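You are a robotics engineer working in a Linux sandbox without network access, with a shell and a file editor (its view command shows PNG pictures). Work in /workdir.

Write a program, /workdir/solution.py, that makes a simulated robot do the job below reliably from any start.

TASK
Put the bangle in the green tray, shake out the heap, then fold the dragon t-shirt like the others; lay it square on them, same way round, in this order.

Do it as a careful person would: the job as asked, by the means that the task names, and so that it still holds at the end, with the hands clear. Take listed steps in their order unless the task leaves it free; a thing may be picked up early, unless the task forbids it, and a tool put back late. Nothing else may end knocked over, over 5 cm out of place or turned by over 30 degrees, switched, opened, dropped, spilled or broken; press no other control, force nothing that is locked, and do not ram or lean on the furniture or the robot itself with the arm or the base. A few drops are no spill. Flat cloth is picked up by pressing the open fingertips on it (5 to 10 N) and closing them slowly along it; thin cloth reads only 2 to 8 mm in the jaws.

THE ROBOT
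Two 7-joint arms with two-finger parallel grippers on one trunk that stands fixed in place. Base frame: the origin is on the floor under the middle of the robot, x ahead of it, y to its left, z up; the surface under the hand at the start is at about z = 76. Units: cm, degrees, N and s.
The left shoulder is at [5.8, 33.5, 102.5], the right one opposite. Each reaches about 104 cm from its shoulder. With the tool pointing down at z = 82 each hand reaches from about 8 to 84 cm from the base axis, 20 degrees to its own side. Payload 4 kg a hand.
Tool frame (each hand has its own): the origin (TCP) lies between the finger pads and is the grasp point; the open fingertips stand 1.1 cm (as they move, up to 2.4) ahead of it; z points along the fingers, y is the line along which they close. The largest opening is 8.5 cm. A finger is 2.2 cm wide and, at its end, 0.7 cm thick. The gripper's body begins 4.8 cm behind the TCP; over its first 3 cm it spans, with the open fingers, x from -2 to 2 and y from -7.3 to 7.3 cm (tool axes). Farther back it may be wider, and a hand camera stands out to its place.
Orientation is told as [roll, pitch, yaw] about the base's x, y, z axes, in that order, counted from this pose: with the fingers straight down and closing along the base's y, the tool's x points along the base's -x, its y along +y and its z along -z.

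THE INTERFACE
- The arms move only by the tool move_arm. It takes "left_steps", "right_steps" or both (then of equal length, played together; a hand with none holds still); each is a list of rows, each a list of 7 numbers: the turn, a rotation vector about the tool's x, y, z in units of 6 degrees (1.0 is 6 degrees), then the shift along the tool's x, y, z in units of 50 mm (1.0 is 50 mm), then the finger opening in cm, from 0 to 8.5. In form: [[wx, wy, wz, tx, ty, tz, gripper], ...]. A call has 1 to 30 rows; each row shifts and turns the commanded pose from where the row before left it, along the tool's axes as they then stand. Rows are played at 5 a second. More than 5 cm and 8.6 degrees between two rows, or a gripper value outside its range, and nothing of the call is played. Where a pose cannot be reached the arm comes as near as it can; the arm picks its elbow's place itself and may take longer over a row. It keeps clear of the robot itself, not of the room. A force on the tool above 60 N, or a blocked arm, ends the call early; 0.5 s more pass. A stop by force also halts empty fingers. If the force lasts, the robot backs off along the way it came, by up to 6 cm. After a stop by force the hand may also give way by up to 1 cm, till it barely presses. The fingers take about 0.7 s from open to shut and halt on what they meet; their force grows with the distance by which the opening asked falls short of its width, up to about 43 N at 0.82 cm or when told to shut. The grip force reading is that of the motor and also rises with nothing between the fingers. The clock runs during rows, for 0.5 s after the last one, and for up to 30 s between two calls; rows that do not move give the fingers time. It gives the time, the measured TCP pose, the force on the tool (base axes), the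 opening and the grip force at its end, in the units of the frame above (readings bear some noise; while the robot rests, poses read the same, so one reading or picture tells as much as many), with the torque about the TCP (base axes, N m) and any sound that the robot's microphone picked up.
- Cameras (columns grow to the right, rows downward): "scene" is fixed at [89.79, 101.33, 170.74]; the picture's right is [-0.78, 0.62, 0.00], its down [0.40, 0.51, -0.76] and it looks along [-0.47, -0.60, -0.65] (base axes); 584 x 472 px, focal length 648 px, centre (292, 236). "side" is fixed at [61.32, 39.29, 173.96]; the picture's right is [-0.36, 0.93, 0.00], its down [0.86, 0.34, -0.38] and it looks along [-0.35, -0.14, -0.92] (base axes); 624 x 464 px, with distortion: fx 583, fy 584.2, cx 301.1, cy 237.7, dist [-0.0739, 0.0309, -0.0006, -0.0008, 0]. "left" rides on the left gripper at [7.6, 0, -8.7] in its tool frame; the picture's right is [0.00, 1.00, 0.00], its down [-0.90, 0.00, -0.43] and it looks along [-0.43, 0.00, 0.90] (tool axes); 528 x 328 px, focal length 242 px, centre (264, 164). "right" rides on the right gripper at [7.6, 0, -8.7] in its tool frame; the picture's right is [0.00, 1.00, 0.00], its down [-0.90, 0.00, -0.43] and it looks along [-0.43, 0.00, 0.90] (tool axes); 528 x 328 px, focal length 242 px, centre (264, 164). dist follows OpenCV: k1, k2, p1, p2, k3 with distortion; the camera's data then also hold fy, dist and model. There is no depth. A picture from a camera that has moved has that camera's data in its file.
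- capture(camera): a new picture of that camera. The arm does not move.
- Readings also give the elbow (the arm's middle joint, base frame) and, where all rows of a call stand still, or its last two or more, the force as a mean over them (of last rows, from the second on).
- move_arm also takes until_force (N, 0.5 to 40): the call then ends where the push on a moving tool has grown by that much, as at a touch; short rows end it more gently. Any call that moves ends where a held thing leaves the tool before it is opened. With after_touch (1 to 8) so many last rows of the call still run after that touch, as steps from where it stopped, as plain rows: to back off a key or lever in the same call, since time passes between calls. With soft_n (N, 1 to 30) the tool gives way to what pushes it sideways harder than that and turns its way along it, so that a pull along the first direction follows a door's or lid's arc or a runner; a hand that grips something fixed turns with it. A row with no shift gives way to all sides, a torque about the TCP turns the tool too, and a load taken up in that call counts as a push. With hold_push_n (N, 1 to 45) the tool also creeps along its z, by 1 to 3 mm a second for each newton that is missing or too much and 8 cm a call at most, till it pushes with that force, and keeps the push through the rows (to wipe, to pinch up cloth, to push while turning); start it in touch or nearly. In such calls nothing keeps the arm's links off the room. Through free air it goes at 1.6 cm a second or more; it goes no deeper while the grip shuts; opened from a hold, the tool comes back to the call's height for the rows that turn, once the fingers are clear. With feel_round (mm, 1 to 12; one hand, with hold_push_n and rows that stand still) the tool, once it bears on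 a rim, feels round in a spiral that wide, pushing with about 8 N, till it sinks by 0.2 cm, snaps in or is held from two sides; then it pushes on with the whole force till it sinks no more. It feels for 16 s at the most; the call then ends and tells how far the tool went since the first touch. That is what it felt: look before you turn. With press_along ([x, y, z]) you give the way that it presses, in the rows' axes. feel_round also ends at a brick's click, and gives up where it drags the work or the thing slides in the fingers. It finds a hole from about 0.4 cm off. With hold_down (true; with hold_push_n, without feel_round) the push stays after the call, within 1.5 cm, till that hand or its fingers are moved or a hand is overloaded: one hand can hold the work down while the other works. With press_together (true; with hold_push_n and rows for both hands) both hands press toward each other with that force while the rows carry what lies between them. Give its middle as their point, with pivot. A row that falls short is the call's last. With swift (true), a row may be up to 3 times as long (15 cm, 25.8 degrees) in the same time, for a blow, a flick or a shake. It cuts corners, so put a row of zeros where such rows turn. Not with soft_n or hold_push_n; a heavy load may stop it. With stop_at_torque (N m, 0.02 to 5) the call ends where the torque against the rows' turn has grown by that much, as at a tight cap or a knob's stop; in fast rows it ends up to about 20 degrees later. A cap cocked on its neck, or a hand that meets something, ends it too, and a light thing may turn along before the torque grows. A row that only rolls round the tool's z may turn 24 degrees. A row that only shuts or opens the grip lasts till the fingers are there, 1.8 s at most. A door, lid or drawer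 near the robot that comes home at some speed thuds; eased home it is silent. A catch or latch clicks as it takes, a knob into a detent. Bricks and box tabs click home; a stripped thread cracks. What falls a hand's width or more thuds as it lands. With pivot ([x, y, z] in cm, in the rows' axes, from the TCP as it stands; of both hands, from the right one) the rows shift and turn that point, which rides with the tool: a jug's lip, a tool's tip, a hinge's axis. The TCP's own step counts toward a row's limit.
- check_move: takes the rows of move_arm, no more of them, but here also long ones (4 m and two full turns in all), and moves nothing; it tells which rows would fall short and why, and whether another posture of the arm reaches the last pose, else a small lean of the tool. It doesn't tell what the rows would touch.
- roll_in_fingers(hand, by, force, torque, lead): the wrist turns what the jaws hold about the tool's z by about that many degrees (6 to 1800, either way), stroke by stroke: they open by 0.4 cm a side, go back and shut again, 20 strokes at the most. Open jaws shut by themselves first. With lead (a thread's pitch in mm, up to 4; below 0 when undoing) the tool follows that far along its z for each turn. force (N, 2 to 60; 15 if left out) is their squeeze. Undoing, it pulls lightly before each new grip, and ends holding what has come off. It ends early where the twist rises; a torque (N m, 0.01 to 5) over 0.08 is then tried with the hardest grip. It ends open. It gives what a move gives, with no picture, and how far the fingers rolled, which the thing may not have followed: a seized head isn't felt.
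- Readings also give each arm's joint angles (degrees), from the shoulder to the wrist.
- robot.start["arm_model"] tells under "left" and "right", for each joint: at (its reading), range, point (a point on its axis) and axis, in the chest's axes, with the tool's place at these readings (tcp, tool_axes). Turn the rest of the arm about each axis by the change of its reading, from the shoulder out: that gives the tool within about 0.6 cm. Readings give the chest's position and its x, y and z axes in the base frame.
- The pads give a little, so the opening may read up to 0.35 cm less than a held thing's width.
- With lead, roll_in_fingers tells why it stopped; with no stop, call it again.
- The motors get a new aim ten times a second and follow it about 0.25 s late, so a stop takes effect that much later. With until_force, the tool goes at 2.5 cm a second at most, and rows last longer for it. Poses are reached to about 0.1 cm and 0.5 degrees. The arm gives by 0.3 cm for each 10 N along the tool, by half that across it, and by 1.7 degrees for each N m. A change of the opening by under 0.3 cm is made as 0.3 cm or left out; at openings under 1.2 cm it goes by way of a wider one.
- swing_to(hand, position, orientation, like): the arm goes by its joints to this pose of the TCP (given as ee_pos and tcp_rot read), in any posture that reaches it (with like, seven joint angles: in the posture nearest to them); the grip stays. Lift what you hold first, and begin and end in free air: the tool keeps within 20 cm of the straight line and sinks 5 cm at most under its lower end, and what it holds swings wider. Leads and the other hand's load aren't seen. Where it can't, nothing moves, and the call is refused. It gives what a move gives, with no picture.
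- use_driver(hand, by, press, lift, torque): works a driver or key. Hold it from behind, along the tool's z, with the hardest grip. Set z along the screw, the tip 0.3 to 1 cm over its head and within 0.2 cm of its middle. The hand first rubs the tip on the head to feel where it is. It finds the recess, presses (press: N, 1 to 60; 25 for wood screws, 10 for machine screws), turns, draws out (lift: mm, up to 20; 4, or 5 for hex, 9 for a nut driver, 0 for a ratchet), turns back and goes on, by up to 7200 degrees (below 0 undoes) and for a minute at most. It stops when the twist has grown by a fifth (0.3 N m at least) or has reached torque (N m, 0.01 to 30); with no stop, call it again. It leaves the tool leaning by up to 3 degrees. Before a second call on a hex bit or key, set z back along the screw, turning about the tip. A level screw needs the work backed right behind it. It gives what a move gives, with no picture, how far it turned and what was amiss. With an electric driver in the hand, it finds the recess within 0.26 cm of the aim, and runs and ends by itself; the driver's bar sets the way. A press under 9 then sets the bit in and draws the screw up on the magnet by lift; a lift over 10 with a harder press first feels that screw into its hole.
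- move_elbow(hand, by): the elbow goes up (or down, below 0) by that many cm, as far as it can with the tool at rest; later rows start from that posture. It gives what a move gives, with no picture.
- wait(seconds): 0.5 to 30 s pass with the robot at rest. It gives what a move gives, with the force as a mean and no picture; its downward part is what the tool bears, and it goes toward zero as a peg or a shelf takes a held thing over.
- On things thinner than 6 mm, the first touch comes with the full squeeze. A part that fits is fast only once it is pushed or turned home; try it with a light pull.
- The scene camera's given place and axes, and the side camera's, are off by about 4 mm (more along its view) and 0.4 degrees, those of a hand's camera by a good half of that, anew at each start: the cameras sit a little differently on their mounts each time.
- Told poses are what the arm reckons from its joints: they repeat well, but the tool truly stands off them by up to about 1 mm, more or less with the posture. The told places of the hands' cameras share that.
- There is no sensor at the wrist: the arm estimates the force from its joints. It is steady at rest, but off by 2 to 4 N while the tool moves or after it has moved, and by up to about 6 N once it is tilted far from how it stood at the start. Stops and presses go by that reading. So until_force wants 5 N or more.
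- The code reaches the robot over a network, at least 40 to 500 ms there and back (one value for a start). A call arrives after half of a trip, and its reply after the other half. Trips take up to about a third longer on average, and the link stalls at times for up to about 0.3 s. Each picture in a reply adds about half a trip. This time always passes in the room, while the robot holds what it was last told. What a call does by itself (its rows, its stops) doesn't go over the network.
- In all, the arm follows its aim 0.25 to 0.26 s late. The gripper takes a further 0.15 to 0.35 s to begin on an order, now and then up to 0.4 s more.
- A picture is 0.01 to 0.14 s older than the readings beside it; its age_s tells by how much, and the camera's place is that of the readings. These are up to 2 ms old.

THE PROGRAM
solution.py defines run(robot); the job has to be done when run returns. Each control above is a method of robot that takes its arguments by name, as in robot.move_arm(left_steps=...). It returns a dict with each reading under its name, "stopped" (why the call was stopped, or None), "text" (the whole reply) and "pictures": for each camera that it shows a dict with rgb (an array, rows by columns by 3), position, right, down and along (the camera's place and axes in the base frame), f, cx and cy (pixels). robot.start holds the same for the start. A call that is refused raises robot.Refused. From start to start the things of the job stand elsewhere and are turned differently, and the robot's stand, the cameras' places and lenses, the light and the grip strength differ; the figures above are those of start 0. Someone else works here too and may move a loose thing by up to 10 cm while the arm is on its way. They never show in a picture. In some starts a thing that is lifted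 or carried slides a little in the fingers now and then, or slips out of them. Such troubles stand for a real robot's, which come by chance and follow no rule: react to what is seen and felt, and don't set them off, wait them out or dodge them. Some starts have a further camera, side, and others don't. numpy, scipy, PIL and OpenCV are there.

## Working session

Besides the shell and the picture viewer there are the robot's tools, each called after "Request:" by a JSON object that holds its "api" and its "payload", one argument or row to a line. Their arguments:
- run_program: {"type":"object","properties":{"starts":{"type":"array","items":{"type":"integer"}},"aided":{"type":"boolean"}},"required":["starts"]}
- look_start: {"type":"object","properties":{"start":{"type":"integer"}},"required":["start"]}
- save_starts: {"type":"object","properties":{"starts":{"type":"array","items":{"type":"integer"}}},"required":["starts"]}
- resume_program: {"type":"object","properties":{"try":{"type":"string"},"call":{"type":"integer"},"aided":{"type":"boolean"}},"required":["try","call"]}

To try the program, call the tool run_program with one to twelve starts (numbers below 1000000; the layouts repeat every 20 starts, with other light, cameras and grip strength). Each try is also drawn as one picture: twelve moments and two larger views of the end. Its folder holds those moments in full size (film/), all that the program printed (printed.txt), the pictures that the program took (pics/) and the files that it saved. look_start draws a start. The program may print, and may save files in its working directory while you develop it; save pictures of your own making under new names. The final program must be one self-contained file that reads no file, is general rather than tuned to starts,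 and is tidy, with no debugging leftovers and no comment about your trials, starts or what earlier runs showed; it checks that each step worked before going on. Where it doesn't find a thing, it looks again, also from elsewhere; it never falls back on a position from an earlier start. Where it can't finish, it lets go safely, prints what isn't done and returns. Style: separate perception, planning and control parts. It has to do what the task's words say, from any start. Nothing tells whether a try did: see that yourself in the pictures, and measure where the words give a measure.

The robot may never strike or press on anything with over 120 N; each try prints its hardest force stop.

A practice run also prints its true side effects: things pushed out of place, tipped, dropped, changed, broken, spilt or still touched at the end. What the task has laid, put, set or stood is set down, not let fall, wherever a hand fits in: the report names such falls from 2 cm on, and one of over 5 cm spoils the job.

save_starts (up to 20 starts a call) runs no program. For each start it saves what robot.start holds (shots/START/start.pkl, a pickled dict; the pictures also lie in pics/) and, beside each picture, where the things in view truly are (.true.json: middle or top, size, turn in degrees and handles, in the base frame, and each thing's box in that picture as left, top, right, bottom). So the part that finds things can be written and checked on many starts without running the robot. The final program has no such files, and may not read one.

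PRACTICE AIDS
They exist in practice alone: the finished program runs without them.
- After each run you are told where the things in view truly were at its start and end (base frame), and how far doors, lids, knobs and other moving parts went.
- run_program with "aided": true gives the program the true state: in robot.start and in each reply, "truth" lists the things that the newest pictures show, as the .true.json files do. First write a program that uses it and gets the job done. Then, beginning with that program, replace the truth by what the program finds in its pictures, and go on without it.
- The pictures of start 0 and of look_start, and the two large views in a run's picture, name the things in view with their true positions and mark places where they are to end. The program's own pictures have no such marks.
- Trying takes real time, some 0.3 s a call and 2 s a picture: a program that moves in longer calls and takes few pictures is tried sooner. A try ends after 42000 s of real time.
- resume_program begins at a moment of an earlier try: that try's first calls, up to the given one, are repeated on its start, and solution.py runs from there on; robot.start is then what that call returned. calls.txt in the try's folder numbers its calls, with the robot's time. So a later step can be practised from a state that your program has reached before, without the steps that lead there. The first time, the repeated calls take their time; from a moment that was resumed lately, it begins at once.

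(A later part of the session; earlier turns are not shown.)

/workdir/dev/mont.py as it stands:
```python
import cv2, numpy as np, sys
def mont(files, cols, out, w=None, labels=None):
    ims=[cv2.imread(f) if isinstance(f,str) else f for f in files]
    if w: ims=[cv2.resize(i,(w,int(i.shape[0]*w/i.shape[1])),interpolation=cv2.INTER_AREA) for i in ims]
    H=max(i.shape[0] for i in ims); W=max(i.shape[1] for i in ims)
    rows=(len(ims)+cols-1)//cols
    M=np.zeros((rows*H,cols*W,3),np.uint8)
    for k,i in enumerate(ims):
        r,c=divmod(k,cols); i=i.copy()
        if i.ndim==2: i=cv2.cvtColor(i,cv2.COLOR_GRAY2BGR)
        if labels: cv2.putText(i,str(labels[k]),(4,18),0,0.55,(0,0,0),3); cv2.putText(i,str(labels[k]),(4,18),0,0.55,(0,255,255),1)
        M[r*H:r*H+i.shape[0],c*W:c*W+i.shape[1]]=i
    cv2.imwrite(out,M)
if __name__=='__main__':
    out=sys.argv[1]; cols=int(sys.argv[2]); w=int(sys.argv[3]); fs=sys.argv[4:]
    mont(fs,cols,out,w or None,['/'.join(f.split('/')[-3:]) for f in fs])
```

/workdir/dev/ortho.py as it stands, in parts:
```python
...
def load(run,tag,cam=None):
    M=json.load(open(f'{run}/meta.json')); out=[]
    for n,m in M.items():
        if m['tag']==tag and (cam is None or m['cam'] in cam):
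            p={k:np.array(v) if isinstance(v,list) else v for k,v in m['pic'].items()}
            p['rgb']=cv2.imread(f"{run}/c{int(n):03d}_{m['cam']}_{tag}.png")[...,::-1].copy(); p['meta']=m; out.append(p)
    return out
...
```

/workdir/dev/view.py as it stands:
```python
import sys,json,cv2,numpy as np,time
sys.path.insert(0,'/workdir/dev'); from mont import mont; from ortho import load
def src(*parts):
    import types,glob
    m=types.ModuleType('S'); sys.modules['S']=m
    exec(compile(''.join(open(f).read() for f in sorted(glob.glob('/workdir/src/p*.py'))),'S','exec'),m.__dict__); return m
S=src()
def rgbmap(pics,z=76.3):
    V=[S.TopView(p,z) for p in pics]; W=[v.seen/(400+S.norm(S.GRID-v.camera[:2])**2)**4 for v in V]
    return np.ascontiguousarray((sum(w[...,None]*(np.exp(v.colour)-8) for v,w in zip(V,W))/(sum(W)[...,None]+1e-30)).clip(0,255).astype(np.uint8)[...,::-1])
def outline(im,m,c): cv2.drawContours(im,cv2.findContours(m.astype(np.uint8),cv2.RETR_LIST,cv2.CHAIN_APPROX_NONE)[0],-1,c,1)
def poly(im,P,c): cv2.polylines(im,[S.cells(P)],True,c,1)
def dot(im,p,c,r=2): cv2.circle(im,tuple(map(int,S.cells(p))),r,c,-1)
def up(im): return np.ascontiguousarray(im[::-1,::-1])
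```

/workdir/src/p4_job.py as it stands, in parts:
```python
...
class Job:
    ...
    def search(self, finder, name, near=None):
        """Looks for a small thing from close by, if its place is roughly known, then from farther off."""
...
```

Request:
{"api": "run_program", "payload": {
  "starts": [0,1,2,3,5,7,8,10,12,16,18,19],
  "aided": true
}}

```text
start 0: the program ran to its end; ended at 154 s after 67 calls; force stops 0; side effects: none; picture: runs/007_start0/film.png
truly, at the start (base frame, cm): bangle middle [41.4, 37.2, 77.1], turned -179.0 degrees; bangle tray top [36.5, 56.5, 76.5], turned -107.0 degrees; dragon t-shirt middle [46.4, 10.1, 80.3], its own corners (two of the hem, then the upper outer ends) [[52.7, 19.8, 76.2], [47.8, 15.6, 76.1], [35.2, 17.0, 77.1], [44.2, 17.5, 76.1]], the middle of its top edge [40.4, 5.3, 78.3], 13% lying open; green tray middle [36.5, 56.5, 77.2], turned -107.0 degrees
truly, at the end (base frame, cm): bangle middle [36.1, 56.0, 77.6], turned -173.0 degrees; bangle tray top [36.5, 56.5, 76.5], turned -107.0 degrees; dragon t-shirt middle [69.2, 25.3, 76.7], its own corners (two of the hem, then the upper outer ends) [[51.1, 32.9, 77.1], [80.3, 66.5, 76.2], [39.4, 35.6, 76.1], [87.0, -9.8, 77.5]], the middle of its top edge [58.4, 3.1, 76.2], 60% lying open; green tray middle [36.5, 56.5, 77.2], turned -107.0 degrees
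truly, parts that move: laptop lid turns from 0 (shut) to 125 (open) degrees: 110.1 at the start, 110.1 to 110.1 on the way, 110.1 at the end; lint roller's sticky roll turns from 0 (shut) to 360 (open) degrees: 0 at the start, 0 to 0 on the way, 0 at the end
Not done (a hand fell short): the t-shirt is not folded on the pile

start 1: the program ran to its end; ended at 44 s after 23 calls; force stops 0; side effects: none; picture: runs/007_start1/film.png
truly, at the start (base frame, cm): bangle middle [39.7, 31.4, 77.1], turned -147.0 degrees; bangle tray top [42.3, 47.5, 76.5], turned -78.0 degrees; dragon t-shirt middle [44.7, -1.3, 80.3], its own corners (two of the hem, then the upper outer ends) [[51.8, -10.5, 76.2], [49.4, -4.5, 76.1], [54.8, 7.0, 77.1], [52.4, -1.7, 76.1]], the middle of its top edge [42.1, 5.9, 78.3], 13% lying open; green tray middle [42.3, 47.5, 77.2], turned -78.0 degrees
truly, at the end (base frame, cm): bangle middle [42.3, 47.2, 77.6], turned -152.0 degrees; bangle tray top [42.3, 47.5, 76.5], turned -78.0 degrees; dragon t-shirt middle [44.7, -1.3, 80.3], its own corners (two of the hem, then the upper outer ends) [[51.8, -10.5, 76.2], [49.4, -4.5, 76.1], [54.8, 7.0, 77.1], [52.4, -1.7, 76.1]], the middle of its top edge [42.1, 5.9, 78.3], 13% lying open
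Not done (the tray is not to be seen): the bangle is not in the tray; the t-shirt is not folded on the pile

start 2: the program ran to its end; ended at 354 s after 146 calls; force stops 0; side effects: none; picture: runs/007_start2/film.png
truly, at the start (base frame, cm): bangle middle [48.6, 28.5, 77.1], turned 141.0 degrees; bangle tray top [52.2, 44.7, 76.5], turned -118.0 degrees; dragon t-shirt middle [53.8, 0.7, 80.3], its own corners (two of the hem, then the upper outer ends) [[43.0, -3.5, 76.2], [49.4, -2.9, 76.1], [58.9, -11.4, 77.1], [51.2, -6.6, 76.1]], the middle of its top edge [61.5, 1.1, 78.3], 13% lying open; green tray middle [52.2, 44.7, 77.2], turned -118.0 degrees
truly, at the end (base frame, cm): bangle middle [52.4, 44.8, 77.6], turned 139.0 degrees; bangle tray top [52.2, 44.7, 76.5], turned -118.0 degrees; dragon t-shirt middle [75.4, 13.7, 76.5], its own corners (two of the hem, then the upper outer ends) [[107.3, 36.0, 77.2], [73.9, 54.9, 76.2], [40.5, 14.6, 76.1], [79.6, -11.5, 76.7]], the middle of its top edge [63.5, -13.5, 76.2], 89% lying open
truly, parts that move: laptop lid turns from 0 (shut) to 125 (open) degrees: 110.1 at the start, 110.1 to 110.1 on the way, 110.1 at the end; lint roller's sticky roll turns from 0 (shut) to 360 (open) degrees: 0 at the start, 0 to 0 on the way, 0 at the end
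cut

start 3: the program ran to its end; ended at 347 s after 162 calls; force stops 0; side effects: none; picture: runs/007_start3/film.png
truly, at the start (base frame, cm): bangle middle [41.0, 24.8, 77.1], turned -82.0 degrees; bangle tray top [47.1, 46.7, 76.5], turned -56.0 degrees; dragon t-shirt middle [48.7, 0.5, 80.3], its own corners (two of the hem, then the upper outer ends) [[38.7, -5.2, 76.2], [44.9, -3.7, 76.1], [55.5, -10.7, 77.1], [47.2, -7.1, 76.1]], the middle of its top edge [56.3, 2.1, 78.3], 13% lying open; green tray middle [47.1, 46.7, 77.2], turned -56.0 degrees
truly, at the end (base frame, cm): bangle middle [46.9, 47.0, 77.6], turned -82.0 degrees; bangle tray top [47.1, 46.7, 76.5], turned -56.0 degrees; dragon t-shirt middle [70.3, 13.1, 76.9], its own corners (two of the hem, then the upper outer ends) [[79.3, 42.3, 76.2], [83.3, 37.8, 76.9], [70.2, -12.6, 77.4], [40.7, 16.6, 76.1]], the middle of its top edge [60.1, -14.2, 76.2], 62% lying open
truly, parts that move: laptop lid turns from 0 (shut) to 125 (open) degrees: 110.1 at the start, 110 to 110.1 on the way, 110 at the end; lint roller's sticky roll turns from 0 (shut) to 360 (open) degrees: 0 at the start, 0 to 0 on the way, 0 at the end
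cut

start 5: the program ran to its end; ended at 331 s after 162 calls; force stops 0; side effects: none; picture: runs/007_start5/film.png
truly, at the start (base frame, cm): bangle middle [43.1, 33.0, 77.1], turned -71.0 degrees; bangle tray top [39.9, 52.0, 76.5], turned -75.0 degrees; dragon t-shirt middle [48.8, 5.5, 80.3], its own corners (two of the hem, then the upper outer ends) [[38.5, 0.1, 76.2], [44.8, 1.4, 76.1], [55.2, -5.9, 77.1], [47.0, -2.0, 76.1]], the middle of its top edge [56.3, 6.9, 78.3], 13% lying open; green tray middle [39.9, 52.0, 77.2], turned -75.0 degrees
truly, at the end (base frame, cm): bangle middle [39.7, 51.7, 77.6], turned -71.0 degrees; bangle tray top [39.9, 52.0, 76.5], turned -75.0 degrees; dragon t-shirt middle [71.6, 17.4, 76.5], its own corners (two of the hem, then the upper outer ends) [[103.9, 43.5, 76.5], [65.7, 56.8, 76.2], [38.8, 15.3, 76.1], [79.6, -6.9, 76.6]], the middle of its top edge [62.5, -10.1, 76.2], 88% lying open
truly, parts that move: laptop lid turns from 0 (shut) to 125 (open) degrees: 110.6 at the start, 110.6 to 111.2 on the way, 111.2 at the end; lint roller's sticky roll turns from 0 (shut) to 360 (open) degrees: 0 at the start, 0 to 0 on the way, 0 at the end
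cut

start 7: the program ran to its end; ended at 294 s after 122 calls; force stops 0; side effects: none; picture: runs/007_start7/film.png
truly, at the start (base frame, cm): bangle middle [53.5, 35.2, 77.1], turned 133.0 degrees; bangle tray top [55.8, 50.3, 76.5], turned -114.0 degrees; dragon t-shirt middle [60.1, 8.6, 80.3], its own corners (two of the hem, then the upper outer ends) [[69.6, 2.0, 76.2], [65.6, 7.0, 76.1], [67.3, 19.6, 77.1], [67.6, 10.6, 76.1]], the middle of its top edge [55.4, 14.7, 78.3], 13% lying open; green tray middle [55.8, 50.3, 77.2], turned -114.0 degrees
truly, at the end (base frame, cm): bangle middle [55.9, 50.2, 77.6], turned 128.0 degrees; bangle tray top [55.8, 50.3, 76.5], turned -114.0 degrees; dragon t-shirt middle [73.6, 21.7, 76.6], its own corners (two of the hem, then the upper outer ends) [[57.8, 28.2, 77.2], [79.6, 62.3, 77.0], [40.8, 29.5, 76.1], [96.5, -12.1, 78.3]], the middle of its top edge [63.2, -1.4, 76.2], 64% lying open; green tray middle [55.8, 50.3, 77.2], turned -114.0 degrees
truly, parts that move: laptop lid turns from 0 (shut) to 125 (open) degrees: 110.1 at the start, 110.1 to 110.1 on the way, 110.1 at the end
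Not done (a hand fell short): the t-shirt is not folded on the pile

start 8: the program ran to its end; ended at 105 s after 54 calls; force stops 0; side effects: none; picture: runs/007_start8/film.png
truly, at the start (base frame, cm): bangle middle [58.9, 44.7, 77.1], turned -161.0 degrees; bangle tray top [55.6, 68.0, 76.5], turned -99.0 degrees; dragon t-shirt middle [58.7, 15.4, 80.3], its own corners (two of the hem, then the upper outer ends) [[49.0, 9.0, 76.2], [55.2, 10.9, 76.1], [66.2, 4.6, 77.1], [57.7, 7.8, 76.1]], the middle of its top edge [66.1, 17.5, 78.3], 13% lying open; green tray middle [55.6, 68.0, 77.2], turned -99.0 degrees
truly, at the end (base frame, cm): bangle middle [55.4, 68.1, 77.6], turned -164.0 degrees; bangle tray top [55.6, 68.0, 76.5], turned -99.0 degrees; dragon t-shirt middle [71.7, 36.5, 77.5], its own corners (two of the hem, then the upper outer ends) [[81.5, 30.7, 79.1], [87.2, 71.9, 79.6], [65.4, 28.4, 78.6], [62.2, 4.7, 76.8]], the middle of its top edge [70.0, 22.0, 76.4], 38% lying open
Not done (a hand fell short): the t-shirt is not folded on the pile

start 10: the program ran to its end; ended at 152 s after 67 calls; force stops 0; side effects: none; picture: runs/007_start10/film.png
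truly, at the start (base frame, cm): bangle middle [40.0, 30.9, 77.1], turned -105.0 degrees; bangle tray top [30.8, 49.7, 76.5], turned -85.0 degrees; dragon t-shirt middle [45.3, 5.1, 80.1], its own corners (two of the hem, then the upper outer ends) [[47.9, -8.9, 76.2], [43.8, 4.3, 76.1], [56.2, 1.2, 76.3], [41.7, -4.7, 76.1]], the middle of its top edge [39.6, 17.9, 76.9], 13% lying open; green tray middle [30.8, 49.7, 77.2], turned -85.0 degrees
truly, at the end (base frame, cm): bangle middle [30.8, 49.1, 77.6], turned -102.0 degrees; bangle tray top [30.8, 49.7, 76.5], turned -85.0 degrees; dragon t-shirt middle [65.6, 22.8, 76.7], its own corners (two of the hem, then the upper outer ends) [[51.7, 15.0, 76.8], [86.8, -14.8, 77.7], [37.1, 5.5, 76.3], [80.9, 55.9, 78.0]], the middle of its top edge [47.8, 41.1, 76.2], 64% lying open
truly, parts that move: laptop lid turns from 0 (shut) to 125 (open) degrees: 110.1 at the start, 110.1 to 110.1 on the way, 110.1 at the end; lint roller's sticky roll turns from 0 (shut) to 360 (open) degrees: 0 at the start, 0 to 0 on the way, 0 at the end
Not done (a hand fell short): the t-shirt is not folded on the pile

start 12: the program ran to its end; ended at 333 s after 136 calls; force stops 0; side effects: none; picture: runs/007_start12/film.png
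truly, at the start (base frame, cm): bangle middle [55.9, 40.8, 77.1], turned -77.0 degrees; bangle tray top [54.0, 60.3, 76.5], turned -76.0 degrees; dragon t-shirt middle [59.7, 15.2, 80.1], its own corners (two of the hem, then the upper outer ends) [[70.4, 24.6, 76.2], [61.2, 14.3, 76.1], [57.5, 26.5, 76.3], [70.0, 17.1, 76.1]], the middle of its top edge [51.7, 3.7, 76.9], 13% lying open; folded orange t-shirt middle [54.8, -30.3, 78.9], turned 1.0 degrees
truly, at the end (base frame, cm): bangle middle [53.7, 60.4, 77.6], turned -85.0 degrees; bangle tray top [54.0, 60.3, 76.5], turned -76.0 degrees; dragon t-shirt middle [68.1, 22.9, 76.5], its own corners (two of the hem, then the upper outer ends) [[52.2, 55.1, 81.2], [68.5, 57.5, 77.9], [78.7, 1.6, 76.5], [37.7, 5.9, 76.2]], the middle of its top edge [73.2, -6.1, 76.2], 68% lying open
truly, parts that move: laptop lid turns from 0 (shut) to 125 (open) degrees: 110.1 at the start, 110.1 to 110.1 on the way, 110.1 at the end; lint roller's sticky roll turns from 0 (shut) to 360 (open) degrees: 0 at the start, 0 to 0 on the way, 0 at the end
cut

start 16: the program ran to its end; ended at 346 s after 134 calls; force stops 0; side effects: none; picture: runs/007_start16/film.png
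truly, at the start (base frame, cm): bangle middle [37.0, 31.1, 77.1], turned 31.0 degrees; bangle tray top [37.0, 46.6, 76.5], turned -91.0 degrees; dragon t-shirt middle [44.9, -0.4, 80.1], its own corners (two of the hem, then the upper outer ends) [[32.3, 6.3, 76.2], [45.2, 1.4, 76.1], [35.1, -6.4, 76.3], [39.4, 8.5, 76.1]], the middle of its top edge [58.5, -3.7, 76.9], 13% lying open; green tray middle [37.0, 46.6, 77.2], turned -91.0 degrees
truly, at the end (base frame, cm): bangle middle [37.3, 46.9, 77.6], turned 33.0 degrees; bangle tray top [37.0, 46.8, 76.5], turned -92.0 degrees; dragon t-shirt middle [68.5, 18.8, 76.7], its own corners (two of the hem, then the upper outer ends) [[88.2, -20.1, 77.0], [59.9, 8.5, 76.1], [85.0, 53.2, 76.7], [39.4, 2.1, 76.1]], the middle of its top edge [51.5, 38.2, 76.2], 62% lying open
truly, parts that move: laptop lid turns from 0 (shut) to 125 (open) degrees: 110.1 at the start, 110.1 to 110.5 on the way, 110.5 at the end; lint roller's sticky roll turns from 0 (shut) to 360 (open) degrees: 0 at the start, 0 to 0 on the way, 0 at the end
cut

start 18: the program ran to its end; ended at 52 s after 23 calls; force stops 0; side effects: none; picture: runs/007_start18/film.png
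truly, at the start (base frame, cm): bangle middle [58.4, 25.7, 77.1], turned 75.0 degrees; bangle tray top [50.1, 43.4, 76.5], turned -77.0 degrees; dragon t-shirt middle [59.0, -5.9, 80.3], its own corners (two of the hem, then the upper outer ends) [[59.7, -17.5, 76.2], [61.1, -11.2, 76.1], [72.0, -4.7, 77.1], [65.2, -10.6, 76.1]], the middle of its top edge [60.9, 1.5, 78.3], 13% lying open; green tray middle [50.1, 43.4, 77.2], turned -77.0 degrees
truly, at the end (base frame, cm): bangle middle [50.0, 43.1, 77.6], turned 69.0 degrees; bangle tray top [50.1, 43.4, 76.5], turned -77.0 degrees; dragon t-shirt middle [59.0, -5.9, 80.3], its own corners (two of the hem, then the upper outer ends) [[59.7, -17.5, 76.2], [61.1, -11.2, 76.1], [72.0, -4.7, 77.1], [65.2, -10.6, 76.1]], the middle of its top edge [60.9, 1.5, 78.3], 13% lying open
Not done (the tray is not to be seen): the bangle is not in the tray; the t-shirt is not folded on the pile

start 19: the program ran to its end; ended at 351 s after 156 calls; force stops 0; side effects: none; picture: runs/007_start19/film.png
truly, at the start (base frame, cm): bangle middle [34.6, 47.9, 77.1], turned -143.0 degrees; bangle tray top [33.0, 63.5, 76.5], turned -110.0 degrees; dragon t-shirt middle [45.0, 15.4, 80.1], its own corners (two of the hem, then the upper outer ends) [[59.1, 13.3, 76.2], [45.2, 13.6, 76.1], [52.2, 24.4, 76.3], [53.1, 8.8, 76.1]], the middle of its top edge [31.1, 14.0, 76.9], 13% lying open; green tray middle [33.0, 63.5, 77.2], turned -110.0 degrees; folded orange t-shirt middle [39.3, -31.3, 78.9], turned 0.0 degrees; folded green t-shirt middle [39.7, -30.4, 76.9], turned -1.0 degrees
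truly, at the end (base frame, cm): bangle middle [33.4, 63.3, 77.6], turned -141.0 degrees; bangle tray top [33.0, 63.5, 76.5], turned -110.0 degrees; dragon t-shirt middle [65.6, 27.3, 76.6], its own corners (two of the hem, then the upper outer ends) [[64.1, 65.4, 76.7], [85.8, 55.0, 76.7], [68.1, 1.3, 77.2], [35.1, 26.9, 77.0]], the middle of its top edge [57.8, -0.7, 76.2], 68% lying open
truly, parts that move: laptop lid turns from 0 (shut) to 125 (open) degrees: 110.1 at the start, 110.1 to 110.4 on the way, 110.3 at the end; lint roller's sticky roll turns from 0 (shut) to 360 (open) degrees: 0 at the start, 0 to 0 on the way, 0 at the end
cut
```

```bash
cd /workdir && cat > dev/brief.py <<'EOF'
import sys,re,glob
def brief(d):
    out=[];last=None
    for l in open(d+'/log.txt'):
        l=l.rstrip()
        m=re.match(r'(\d+) \[(\d+)\] t=([\d.]+) \S+ (\S+)',l)
        if m:
            t=m[4].replace('open_out','').strip('.').split('.')[0]; wall=m[2]
            if t and t!=last: out.append(f'{t}@{m[1]}')
            last=t
        elif '! Mishap' in l: out.append('!'+l.split('Mishap')[1].strip()[:40].replace(' ','_'))
        elif '> best ' in l: out.append('fit(%.3f,%s)'%(float(re.search(r'misfit=(?:np.float\d+\()?([\d.]+)',l)[1]),'up' if 'face_up=True' in l else 'dn'))
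        elif l.startswith('  # '): out.append('<'+l[4:]+'>')
    print(d.split('start')[1],f'[{int(wall)//60}min]',*out)
for d in sorted(glob.glob(f'/workdir/runs/{sys.argv[1]}_start*'),key=lambda d:int(d.split('start')[1])):
    if len(sys.argv)<3 or d.split('start')[1] in sys.argv[2:]: brief(d)
EOF
python3 dev/brief.py 007; cat dev/ortho.py | head -12
```

```text
0 [49min] put_bangle_away@1 survey@24 take_heap@30 draw_out@32 take_end@39 draw_out@43 spread@50 fit(0.059,up) lay_by_side@65 !a_hand_fell_short put_down@66 !a_hand_fell_short !a_hand_fell_short
1 [1min] put_bangle_away@1
2 [116min] put_bangle_away@1 survey@26 take_heap@32 draw_out@34 take_end@41 draw_out@45 spread@52 fit(0.077,dn) lay_by_side@67 fit(0.056,dn) lay_by_side@89 fit(0.077,up) lay_by_side@107 fit(0.057,dn) lay_by_side@129
3 [115min] put_bangle_away@1 survey@24 take_heap@30 draw_out@32 take_end@39 draw_out@43 spread@50 fit(0.090,up) lay_by_side@65 fit(0.069,dn) lay_by_side@87 fit(0.133,up) lay_by_side@105 fit(0.126,up) lay_by_side@123 fit(0.115,up) lay_by_side@141
5 [116min] put_bangle_away@1 survey@24 take_heap@30 draw_out@32 take_end@39 draw_out@43 spread@50 fit(0.078,dn) lay_by_side@65 fit(0.059,up) lay_by_side@83 fit(0.041,dn) lay_by_side@105 fit(0.070,up) lay_by_side@123 fit(0.042,dn) lay_by_side@145
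7 [100min] put_bangle_away@1 survey@26 take_heap@32 draw_out@34 take_end@41 draw_out@45 spread@52 !stopped_in_row_9_(left_hand):_the_arm_wa put_down@53 take_heap@57 draw_out@61 take_end@68 draw_out@72 spread@79 fit(0.056,dn) take_end@94 draw_out@98 spread@105 fit(0.064,up) lay_by_side@120 !a_hand_fell_short put_down@121 !a_hand_fell_short !a_hand_fell_short
8 [27min] put_bangle_away@1 survey@26 take_heap@32 draw_out@34 take_end@41 draw_out@45 spread@52 !a_hand_fell_short put_down@53 !a_hand_fell_short !a_hand_fell_short
10 [51min] put_bangle_away@1 survey@24 take_heap@30 draw_out@32 take_end@39 draw_out@43 spread@50 fit(0.115,dn) take_end@65 !a_hand_fell_short put_down@66 !a_hand_fell_short !a_hand_fell_short
12 [108min] put_bangle_away@1 survey@28 take_heap@34 draw_out@36 take_end@43 draw_out@47 spread@54 fit(0.054,dn) take_end@69 draw_out@73 spread@80 fit(0.104,up) lay_by_side@95 fit(0.042,dn) take_end@117 !the_heap_gave_no_hold put_down@123 fit(0.041,dn) take_end@127 !the_heap_gave_no_hold put_down@133
16 [117min] put_bangle_away@1 survey@24 take_heap@30 draw_out@32 take_end@39 draw_out@43 spread@50 fit(0.058,dn) take_end@65 draw_out@69 spread@76 fit(0.037,dn) lay_by_side@91 fit(0.158,up) take_end@109 draw_out@113 spread@120
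18 [1min] put_bangle_away@1
19 [118min] put_bangle_away@1 survey@24 take_heap@30 draw_out@32 take_end@39 draw_out@43 spread@50 fit(0.203,dn) take_end@65 draw_out@69 spread@76 fit(0.055,up) take_end@91 draw_out@95 spread@102 fit(0.117,dn) lay_by_side@117 fit(0.073,up) lay_by_side@135
import cv2,numpy as np,json,glob,sys
sys.path.insert(0,'/workdir/dev'); from mont import mont
def load(run,tag,cam=None):
    M=json.load(open(f'{run}/meta.json')); out=[]
    for n,m in M.items():
        if m['tag']==tag and (cam is None or m['cam'] in cam):
            p={k:np.array(v) if isinstance(v,list) else v for k,v in m['pic'].items()}
            p['rgb']=cv2.imread(f"{run}/c{int(n):03d}_{m['cam']}_{tag}.png")[...,::-1].copy(); p['meta']=m; out.append(p)
    return out
def proj(p,X):
    d=np.asarray(X,float)-p['position']; z=d@p['along']; x=d@p['right']/z; y=d@p['down']/z
    if 'dist' in p:
```

```bash
cd /workdir && cat > dev/looks.py <<'EOF'
"""looks.py RUN START[:from[-to]] ... : top-view maps of every look"""
from view import *
import re
def pics(run):
    M=json.load(open(f'{run}/meta.json')); out={}
    for n,m in M.items():
        p={k:np.array(v) if isinstance(v,list) else v for k,v in m['pic'].items()}
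        p['rgb']=cv2.imread(f"{run}/c{int(n):03d}_{m['cam']}_{m['tag']}.png")[...,::-1].copy(); p['meta']=m; p['n']=int(n); out[int(n)]=p
    return out
def looks(run):
    P=pics(run); return {n:[p,P[n+1]] for n,p in P.items() if p['meta']['cam']=='left' and n+1 in P and P[n+1]['meta']['cam']=='right' and not p['meta']['tag'].startswith('x.')}
def truth(P,name='dragon'):
    return next((t for p in P for t in p['meta']['truth'] or [] if name in t['name']),None)
def sel(args):
    for a in args:
        s,_,r=a.partition(':'); lo,_,hi=r.partition('-'); yield s,int(lo or 0),int(hi or 9999)
if __name__=='__main__':
    ims=[];lab=[]
    for s,lo,hi in sel(sys.argv[3:]):
        for n,P in looks(f'/workdir/runs/{sys.argv[1]}_start{s}').items():
            if lo<=n<=hi:
                im=rgbmap(P); t=truth(P)
                for c,col in zip(t['own_corners'] if t else [],((255,0,0),(0,0,255),(0,140,255),(255,200,0))): dot(im,c,col,3)
                ims.append(up(im)[:,20:400]); lab.append(f'{s}:{n}')
    mont(ims,int(sys.argv[2]),'/workdir/tmp/m.png',min(1750//int(sys.argv[2]),570),lab)
EOF
cd dev && python3 looks.py 007 5 2:60 5:60 3:80 12:90 16:85-110 19:130
```

```text
(no output)
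```

View /workdir/tmp/m.png

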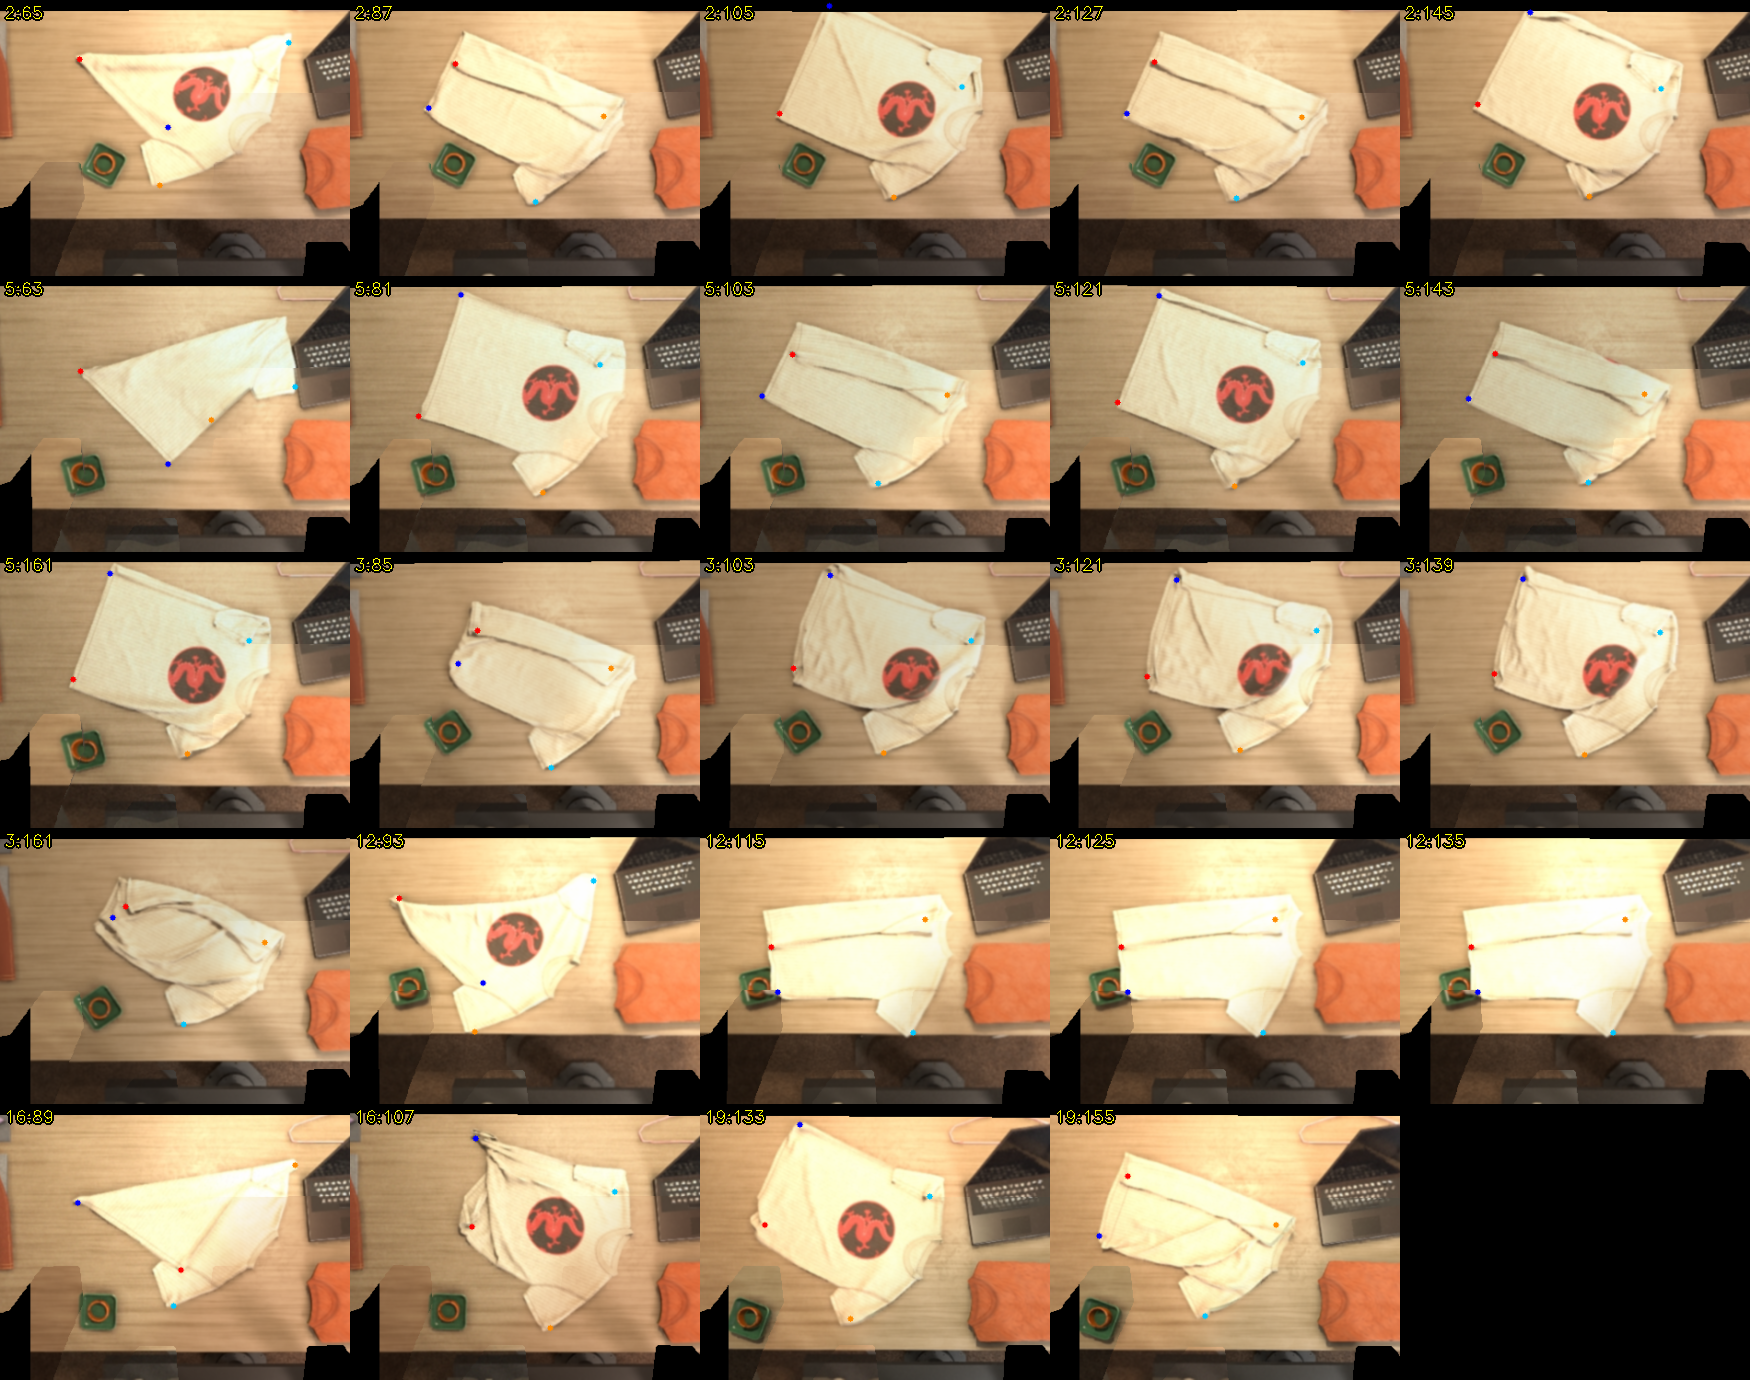

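```bash
cd /workdir && c() { sed 's/np.float[0-9]*//g; s/array//g; s/\([0-9]\.[0-9][0-9]\)[0-9]*/\1/g' | cut -c1-330; }; for s in 2 5 12 19; do echo == $s; grep -E '> best |cap right open_out \(' runs/007_start$s/log.txt | tail -n +4 | c; done; for s in 0 8 10; do echo == $s; grep -B4 -m1 Mishap runs/007_start$s/log.txt | c; done; grep -B1 -m1 Mishap runs/007_start7/log.txt | c
```

```text
== 2
66 cap right open_out ([[65.6, 22.2, 76.2], [90.2, 54.2, 76.2], [44.5, 25.2, 76.1], [96.4, -21.4, 76.2]], 0.66)
  > best Shirt(hem=([77. , 35.7]), heading=-35.64, flap=50.91, crease=15.63, misfit=0.07, face_up=False)
88 cap right open_out ([[72.6, 54.6, 76.2], [88.8, 45.1, 76.6], [69.6, -8.7, 76.5], [38.5, 16.1, 76.1]], 0.68)
  > best Shirt(hem=([93.5, 45.3]), heading=-119.37, flap=-5.55, crease=8.06, misfit=0.05, face_up=False)
106 cap right open_out ([[109.8, 36.4, 77.5], [70.6, 54.2, 76.2], [40.2, 13.1, 76.1], [80.2, -11.8, 76.8]], 0.91)
  > best Shirt(hem=([92.7, 44.3]), heading=242.69, flap=355.21, crease=21.12, misfit=0.07, face_up=True)
128 cap right open_out ([[70.8, 55.3, 76.2], [89.4, 45.3, 77.9], [69.2, -7.9, 77.4], [39.9, 15.7, 76.1]], 0.7)
  > best Shirt(hem=([94. , 44.8]), heading=241.22, flap=354.85, crease=7.42, misfit=0.05, face_up=False)
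146 cap right open_out ([[107.3, 36.0, 77.2], [73.9, 54.9, 76.2], [40.5, 14.6, 76.1], [79.6, -11.5, 76.7]], 0.89)
== 5
64 cap right open_out ([[43.6, 22.2, 76.7], [77.2, 53.9, 77.2], [59.6, 6.8, 76.1], [71.7, -23.6, 76.8]], 0.59)
  > best Shirt(hem=([61.3, 38.7]), heading=-46.85, flap=30.14, crease=22.27, misfit=0.07, face_up=False)
82 cap right open_out ([[105.0, 43.0, 77.2], [60.9, 58.2, 76.2], [33.3, 13.2, 76.9], [79.8, -7.4, 77.6]], 0.93)
  > best Shirt(hem=([86.5, 47.8]), heading=245.37, flap=351.20, crease=18.71, misfit=0.05, face_up=True)
104 cap right open_out ([[68.3, 60.6, 76.2], [83.4, 49.7, 76.6], [68.8, -6.2, 76.5], [36.6, 18.5, 76.1]], 0.7)
  > best Shirt(hem=([90. , 48.3]), heading=241.19, flap=351.10, crease=6.08, misfit=0.04, face_up=False)
122 cap right open_out ([[104.8, 43.6, 76.8], [66.1, 58.5, 76.2], [35.6, 16.2, 76.5], [80.4, -8.3, 77.2]], 0.9)
  > best Shirt(hem=([88.4, 48.7]), heading=244.08, flap=352.41, crease=19.27, misfit=0.07, face_up=True)
144 cap right open_out ([[67.5, 58.3, 76.2], [83.6, 48.6, 77.3], [69.0, -5.3, 77.3], [37.1, 14.9, 76.3]], 0.68)
  > best Shirt(hem=([88.7, 48.7]), heading=245.99, flap=356.43, crease=7.63, misfit=0.04, face_up=False)
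162 cap right open_out ([[103.9, 43.5, 76.5], [65.7, 56.8, 76.2], [38.8, 15.3, 76.1], [79.6, -6.9, 76.6]], 0.88)
== 12
68 cap right open_out ([[65.1, 10.4, 77.4], [92.7, -5.9, 76.2], [43.1, 18.6, 76.7], [70.0, 65.3, 76.4]], 0.62)
  > best Shirt(hem=([107.1,  13.9]), heading=143.97, flap=219.23, crease=-13.40, misfit=0.05, face_up=False)
79 cap right open_out ([[71.3, 42.4, 76.2], [87.6, 69.5, 77.3], [68.9, 25.2, 77.8], [66.0, 5.8, 76.1]], 0.33)
94 cap right open_out ([[55.7, 35.1, 76.4], [86.2, 65.5, 78.0], [37.9, 38.1, 76.2], [92.7, -5.1, 77.3]], 0.64)
  > best Shirt(hem=([101. ,  52.9]), heading=224.86, flap=309.22, crease=-16.50, misfit=0.10, face_up=True)
116 cap right open_out ([[52.2, 55.1, 81.2], [68.5, 57.5, 77.9], [78.7, 1.6, 76.5], [37.7, 5.9, 76.2]], 0.68)
  > best Shirt(hem=([76. , 57.8]), heading=-92.87, flap=-6.88, crease=6.93, misfit=0.04, face_up=False)
126 cap right open_out ([[52.2, 55.1, 81.2], [68.5, 57.5, 77.9], [78.7, 1.6, 76.5], [37.7, 5.9, 76.2]], 0.68)
  > best Shirt(hem=([76.1, 57.9]), heading=267.09, flap=353.20, crease=6.93, misfit=0.04, face_up=False)
136 cap right open_out ([[52.2, 55.1, 81.2], [68.5, 57.5, 77.9], [78.7, 1.6, 76.5], [37.7, 5.9, 76.2]], 0.68)
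== 19
64 cap right open_out ([[46.3, 16.2, 76.2], [89.0, -1.0, 76.7], [41.0, 22.0, 76.2], [77.0, 59.1, 76.1]], 0.47)
  > best Shirt(hem=([67.5,  2.6]), heading=51.07, flap=139.39, crease=17.54, misfit=0.20, face_up=False)
75 cap right open_out ([[61.8, -2.4, 76.2], [73.4, 19.3, 77.4], [59.9, 73.9, 76.1], [67.7, 6.8, 76.1]], 0.35)
90 cap right open_out ([[89.1, -5.9, 77.1], [60.5, 23.6, 76.1], [83.7, 72.3, 76.8], [39.8, 16.8, 76.2]], 0.69)
  > best Shirt(hem=([103.8,  13.3]), heading=144.04, flap=230.34, crease=-15.32, misfit=0.05, face_up=True)
101 cap right open_out ([[61.1, 75.4, 76.4], [66.3, 39.0, 78.5], [67.0, 7.1, 76.3], [60.5, 26.6, 76.9]], 0.32)
116 cap right open_out ([[82.8, 63.0, 78.1], [54.8, 38.1, 76.9], [91.1, -5.2, 77.2], [37.7, 41.5, 76.5]], 0.64)
  > best Shirt(hem=([100.7,  54.2]), heading=223.36, flap=309.51, crease=-17.74, misfit=0.11, face_up=False)
134 cap right open_out ([[104.2, 47.0, 76.2], [67.9, 59.6, 76.2], [33.9, 28.7, 76.1], [78.2, 0.0, 78.0]], 0.9)
  > best Shirt(hem=([87.5, 57.4]), heading=240.02, flap=352.34, crease=20.73, misfit=0.07, face_up=True)
156 cap right open_out ([[64.1, 65.4, 76.7], [85.8, 55.0, 76.7], [68.1, 1.3, 77.2], [35.1, 26.9, 77.0]], 0.68)
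== 0
  > best Shirt(hem=([101.3,  50.8]), heading=225.88, flap=310.34, crease=-18.35, misfit=0.05, face_up=True)
  > side_holds ({'left': Pose(point=([80.7, 65. , 76. ]), yaw=43.95, lean=([13.7, 13.2])), 'right': Pose(point=([43.3, 29. , 76. ]), yaw=43.95, lean=([2.2, 2.1]))}, True)
  > best_frame Shirt(hem=([79., 53.]), heading=-109, flap=0.0, crease=99.0, misfit=0.0, face_up=False)
65 [2948] t=144.4 +8.5 open_out.lay_by_side.hang_up.pinch 8 l[76.7,59.1,97.5] F[-1,-1,0] g4.52 q[-17,69,24,2,-18,98,-18] r[40.5,23.1,98.8] F[0,0,0] g4.48 q[60,68,4,2,1,115,-22]  right hand out of reach, approached as far as the arm can: row 6 (row 6: joint 4 at its end (1 is at the shoulder); short by 1.7 cm and 1.0 degrees)
  ! Mishap a hand fell short
== 8
50 cap left open_out
51 cap right open_out ([[81.5, 30.7, 79.1], [87.2, 71.9, 79.6], [65.4, 28.4, 78.6], [62.2, 4.7, 76.8]], 0.38)
  > best_frame Shirt(hem=([86., 33.]), heading=10, flap=0.0, crease=99.0, misfit=0.0, face_up=False)
52 [1617] t=100.5 +2.9 open_out.spread.hang_up.pinch 9 l[64.6,39.8,125.8] F[0,0,1] g4.48 q[-3,42,-6,4,15,119,-5] r[36.8,-1.3,124.6] F[0,1,-1] g4.51 q[69,20,22,48,9,110,-27]  left hand out of reach, approached as far as the arm can: row 2 (row 2: joint 6 at its end (1 is at the shoulder); short by 0.6 cm and 1.0 degrees)
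  ! Mishap a hand fell short
== 10
64 cap right open_out ([[51.7, 15.0, 76.8], [86.8, -14.8, 77.7], [37.1, 5.5, 76.3], [80.9, 55.9, 78.0]], 0.64)
  > best Shirt(hem=([101.5,   4.7]), heading=147.03, flap=229.16, crease=-16.69, misfit=0.11, face_up=False)
  > side_holds None
65 [3106] t=149.0 +5.8 open_out.take_end 8 l[63.0,21.7,128.2] F[2,0,-1] g5.0 q[10,39,-4,5,2,118,-2] r[30.8,-14.0,133.0] F[-1,2,0] g5.0 q[90,-5,26,62,27,111,-52]  left hand out of reach, approached as far as the arm can: row 2 (row 2: joint 6 at its end (1 is at the shoulder); short by 3.6 cm and 3.0 degrees)
  ! Mishap a hand fell short
52 [1731] t=108.6 +3.9 open_out.spread.hang_up.pinch 9 l[93.2,60.4,78.9] F[0,0,0] g4.48 q[-4,81,30,28,0,34,-40] r[61.2,-3.5,82.7] F[-1,0,0] g4.52 q[32,54,9,62,-8,65,42] stopped in row 9 (left hand): the arm was blocked; the commanded pose is now the measured one stops so far: 1 stopped in row 9 (left hand): the arm was blocked; 
  ! Mishap stopped in row 9 (left hand): the arm was blocked; the commanded pose is now the measured one
```

```bash
cd /workdir && cat > dev/c.sh <<'EOF'
#!/bin/sh
# c.sh RUN START FROM TO : log lines of calls FROM..TO
awk -v a=$3 -v b=$4 '/^[0-9]+ /{n=$1} n>=a&&n<=b' /workdir/runs/$1_start$2/log.txt | grep -v 'cap \(left\|scene\)' | sed 's/np.float[0-9]*//g; s/array//g; s/\([0-9]\.[0-9][0-9]\)[0-9]*/\1/g; s/ \[[0-9]*\] t=[0-9.]*//; s/open_out\.//; s/, /,/g; s/,flap=0.0,crease=99.0.*//' | (if [ -z "$Q" ]; then sed 's/ q\[[^]]*\]//g'; else cat; fi) | cut -c1-${W:-260}
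EOF
chmod +x dev/c.sh; dev/c.sh 007 2 66 88; dev/c.sh 007 12 94 116;  cd runs; python3 ../dev/mont.py ../tmp/m.png 3 560 007_start2/c07[5-7]* 007_start2/c0{79,80,81,83,84,85}* 007_start3/c0{73,74,75}* 2>&1 | tail -1
```

```text
66 cap right open_out ([[65.6,22.2,76.2],[90.2,54.2,76.2],[44.5,25.2,76.1],[96.4,-21.4,76.2]],0.66)
  > best Shirt(hem=([77. ,35.7]),heading=-35.64,flap=50.91,crease=15.63,misfit=0.07,face_up=False)
  > side_holds ({'left': Pose(point=([90.7,53.7,76. ]),yaw=39.48,lean=([24.7,20.3])),'right': Pose(point=([49. ,19.3,76. ]),yaw=39.48,lean=([0.,0.]))},True)
  > best_frame Shirt(hem=([86.,46.]),heading=-113
67 +9.1 lay_by_side.hang_up.pinch 8 l[89.7,53.1,82.2] F[0,-1,0] g4.52 r[49.1,19.3,82.4] F[0,0,-1] g4.52 
68 +1.4 lay_by_side.hang_up.pinch 3 l[89.8,52.9,78.6] F[1,1,3] g4.56 r[49.0,19.4,78.4] F[-1,0,4] g4.56 
69 +8.4 lay_by_side.hang_up.pinch 5 l[89.8,52.7,78.8] F[2,0,6] g0.37 r[49.0,19.4,78.6] F[0,1,8] g0.37 
70 +3.5 lay_by_side.hang_up 13 l[45.9,55.6,142.5] F[2,2,0] g0.37 r[28.5,12.5,142.2] F[0,2,-1] g0.37 
71 +3.6 lay_by_side.hang_up.stretch 14 l[48.3,61.4,142.6] F[0,-3,0] g0.37 r[25.9,6.6,142.2] F[0,4,-2] g0.37 
72 +1.4 lay_by_side.hang_up 1 l[47.8,60.6,143.0] F[0,-2,-1] g0.37 r[26.1,7.3,142.9] F[0,3,-2] g0.37 
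73 +3.3 lay_by_side.hang_up.shake 12 l[47.8,60.6,142.9] F[2,-2,0] g0.37 r[26.0,7.3,142.9] F[0,3,-1] g0.37 
76 cap right x.lay_by_side.hang_up.shake ([[49.4,63.0,97.7],[49.1,61.3,140.9],[24.3,9.5,136.5],[34.0,18.5,79.6]],0.09)
77 +7.5 lay_by_side 21 l[105.4,38.7,80.6] F[2,2,2] g0.37 r[86.7,-15.5,82.1] F[1,2,-1] g0.37 
80 cap right x.lay_by_side ([[72.5,54.6,76.2],[107.7,38.5,79.5],[83.5,-14.3,77.5],[38.5,16.1,76.1]],0.86)
81 +5.0 lay_by_side 9 l[89.5,45.2,79.4] F[0,1,-1] g0.37 r[65.8,-6.3,79.6] F[0,1,1] g0.37 
84 cap right x.lay_by_side ([[72.5,54.6,76.2],[90.5,45.1,77.1],[69.7,-8.6,76.5],[38.5,16.1,76.1]],0.68)
85 +4.4 lay_by_side.release 6 l[86.8,46.4,85.7] F[0,0,0] g3.57 r[63.0,-5.1,85.5] F[0,0,-2] g3.47 
86 +3.2 open_out 7 l[56.8,29.8,136.8] F[2,2,-1] g8.53 r[27.9,-4.3,135.9] F[0,1,-1] g8.53 
88 cap right open_out ([[72.6,54.6,76.2],[88.8,45.1,76.6],[69.6,-8.7,76.5],[38.5,16.1,76.1]],0.68)
  > best Shirt(hem=([93.5,45.3]),heading=-119.37,flap=-5.55,crease=8.06,misfit=0.05,face_up=False)
  > side_holds ({'left': Pose(point=([72.3,54.3,76. ]),yaw=57.61,lean=([0.,0.])),'right': Pose(point=([44. , 9.7,76. ]),yaw=57.61,lean=([0.,0.]))},False)
  > best_frame Shirt(hem=([86.,46.]),heading=-113
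94 cap right open_out ([[55.7,35.1,76.4],[86.2,65.5,78.0],[37.9,38.1,76.2],[92.7,-5.1,77.3]],0.64)
  > best Shirt(hem=([101. , 52.9]),heading=224.86,flap=309.22,crease=-16.50,misfit=0.10,face_up=True)
  > side_holds ({'left': Pose(point=([85.7,66.3,76. ]),yaw=38.33,lean=([22. ,17.4])),'right': Pose(point=([42.7,32.3,76. ]),yaw=38.33,lean=([6.3,5. ]))},True)
  > best_frame Shirt(hem=([68.,56.]),heading=-85
95 +8.5 lay_by_side.hang_up.pinch 9 l[84.8,65.5,82.4] F[0,-1,-2] g4.51 r[42.2,31.9,82.2] F[-1,0,0] g4.51 
96 +1.3 lay_by_side.hang_up.pinch 3 l[84.9,65.7,78.4] F[-2,-2,1] g4.55 r[42.3,31.8,78.7] F[-2,1,3] g4.51 
97 +8.5 lay_by_side.hang_up.pinch 5 l[84.8,65.8,78.7] F[-3,-1,4] g0.41 r[42.4,31.9,78.8] F[-2,0,8] g0.37 
98 +3.8 lay_by_side.hang_up 15 l[27.4,46.2,142.6] F[0,-1,-2] g0.3 r[32.0,-0.5,142.4] F[0,0,-3] g0.33 
99 +3.5 lay_by_side.hang_up.stretch 14 l[27.0,52.6,142.6] F[0,-4,-2] g0.3 r[32.6,-7.0,142.4] F[-3,3,-2] g0.33 
100 +1.0 lay_by_side.hang_up 1 l[27.0,51.6,143.0] F[-1,-2,-1] g0.3 r[32.2,-6.3,143.0] F[-3,2,-2] g0.33 
101 +3.9 lay_by_side.hang_up.shake 12 l[26.9,51.6,142.7] F[-1,-2,0] g0.3 r[32.2,-6.2,142.9] F[-3,1,-2] g0.33 
104 cap right x.lay_by_side.hang_up.shake ([[26.3,53.8,98.6],[27.1,52.3,142.6],[31.9,-5.3,134.4],[33.4,8.1,79.0]],0.08)
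105 +7.0 lay_by_side 21 l[89.6,59.9,82.3] F[0,-2,-1] g0.3 r[96.4,1.9,81.4] F[-4,0,-3] g0.33 
108 cap right x.lay_by_side ([[52.3,55.1,81.2],[89.7,60.5,81.9],[93.7,1.8,76.9],[37.7,5.9,76.2]],0.86)
109 +3.6 lay_by_side 9 l[72.2,58.4,79.6] F[-1,-1,0] g0.3 r[74.4,0.2,79.8] F[1,2,0] g0.3 
112 cap right x.lay_by_side ([[52.3,55.1,81.2],[72.2,58.9,79.0],[79.0,0.8,76.5],[37.7,5.9,76.2]],0.68)
113 +4.4 lay_by_side.release 6 l[69.1,58.1,85.1] F[0,1,0] g3.48 r[71.4,-0.0,85.5] F[-1,1,-4] g3.48 
114 +3.9 open_out 7 l[56.8,30.2,137.0] F[0,0,-2] g8.51 r[28.0,-3.8,136.0] F[-1,0,-3] g8.51 
116 cap right open_out ([[52.2,55.1,81.2],[68.5,57.5,77.9],[78.7,1.6,76.5],[37.7,5.9,76.2]],0.68)
  > best Shirt(hem=([76. ,57.8]),heading=-92.87,flap=-6.88,crease=6.93,misfit=0.04,face_up=False)
  > side_holds None
AttributeError: 'NoneType' object has no attribute 'shape'
```

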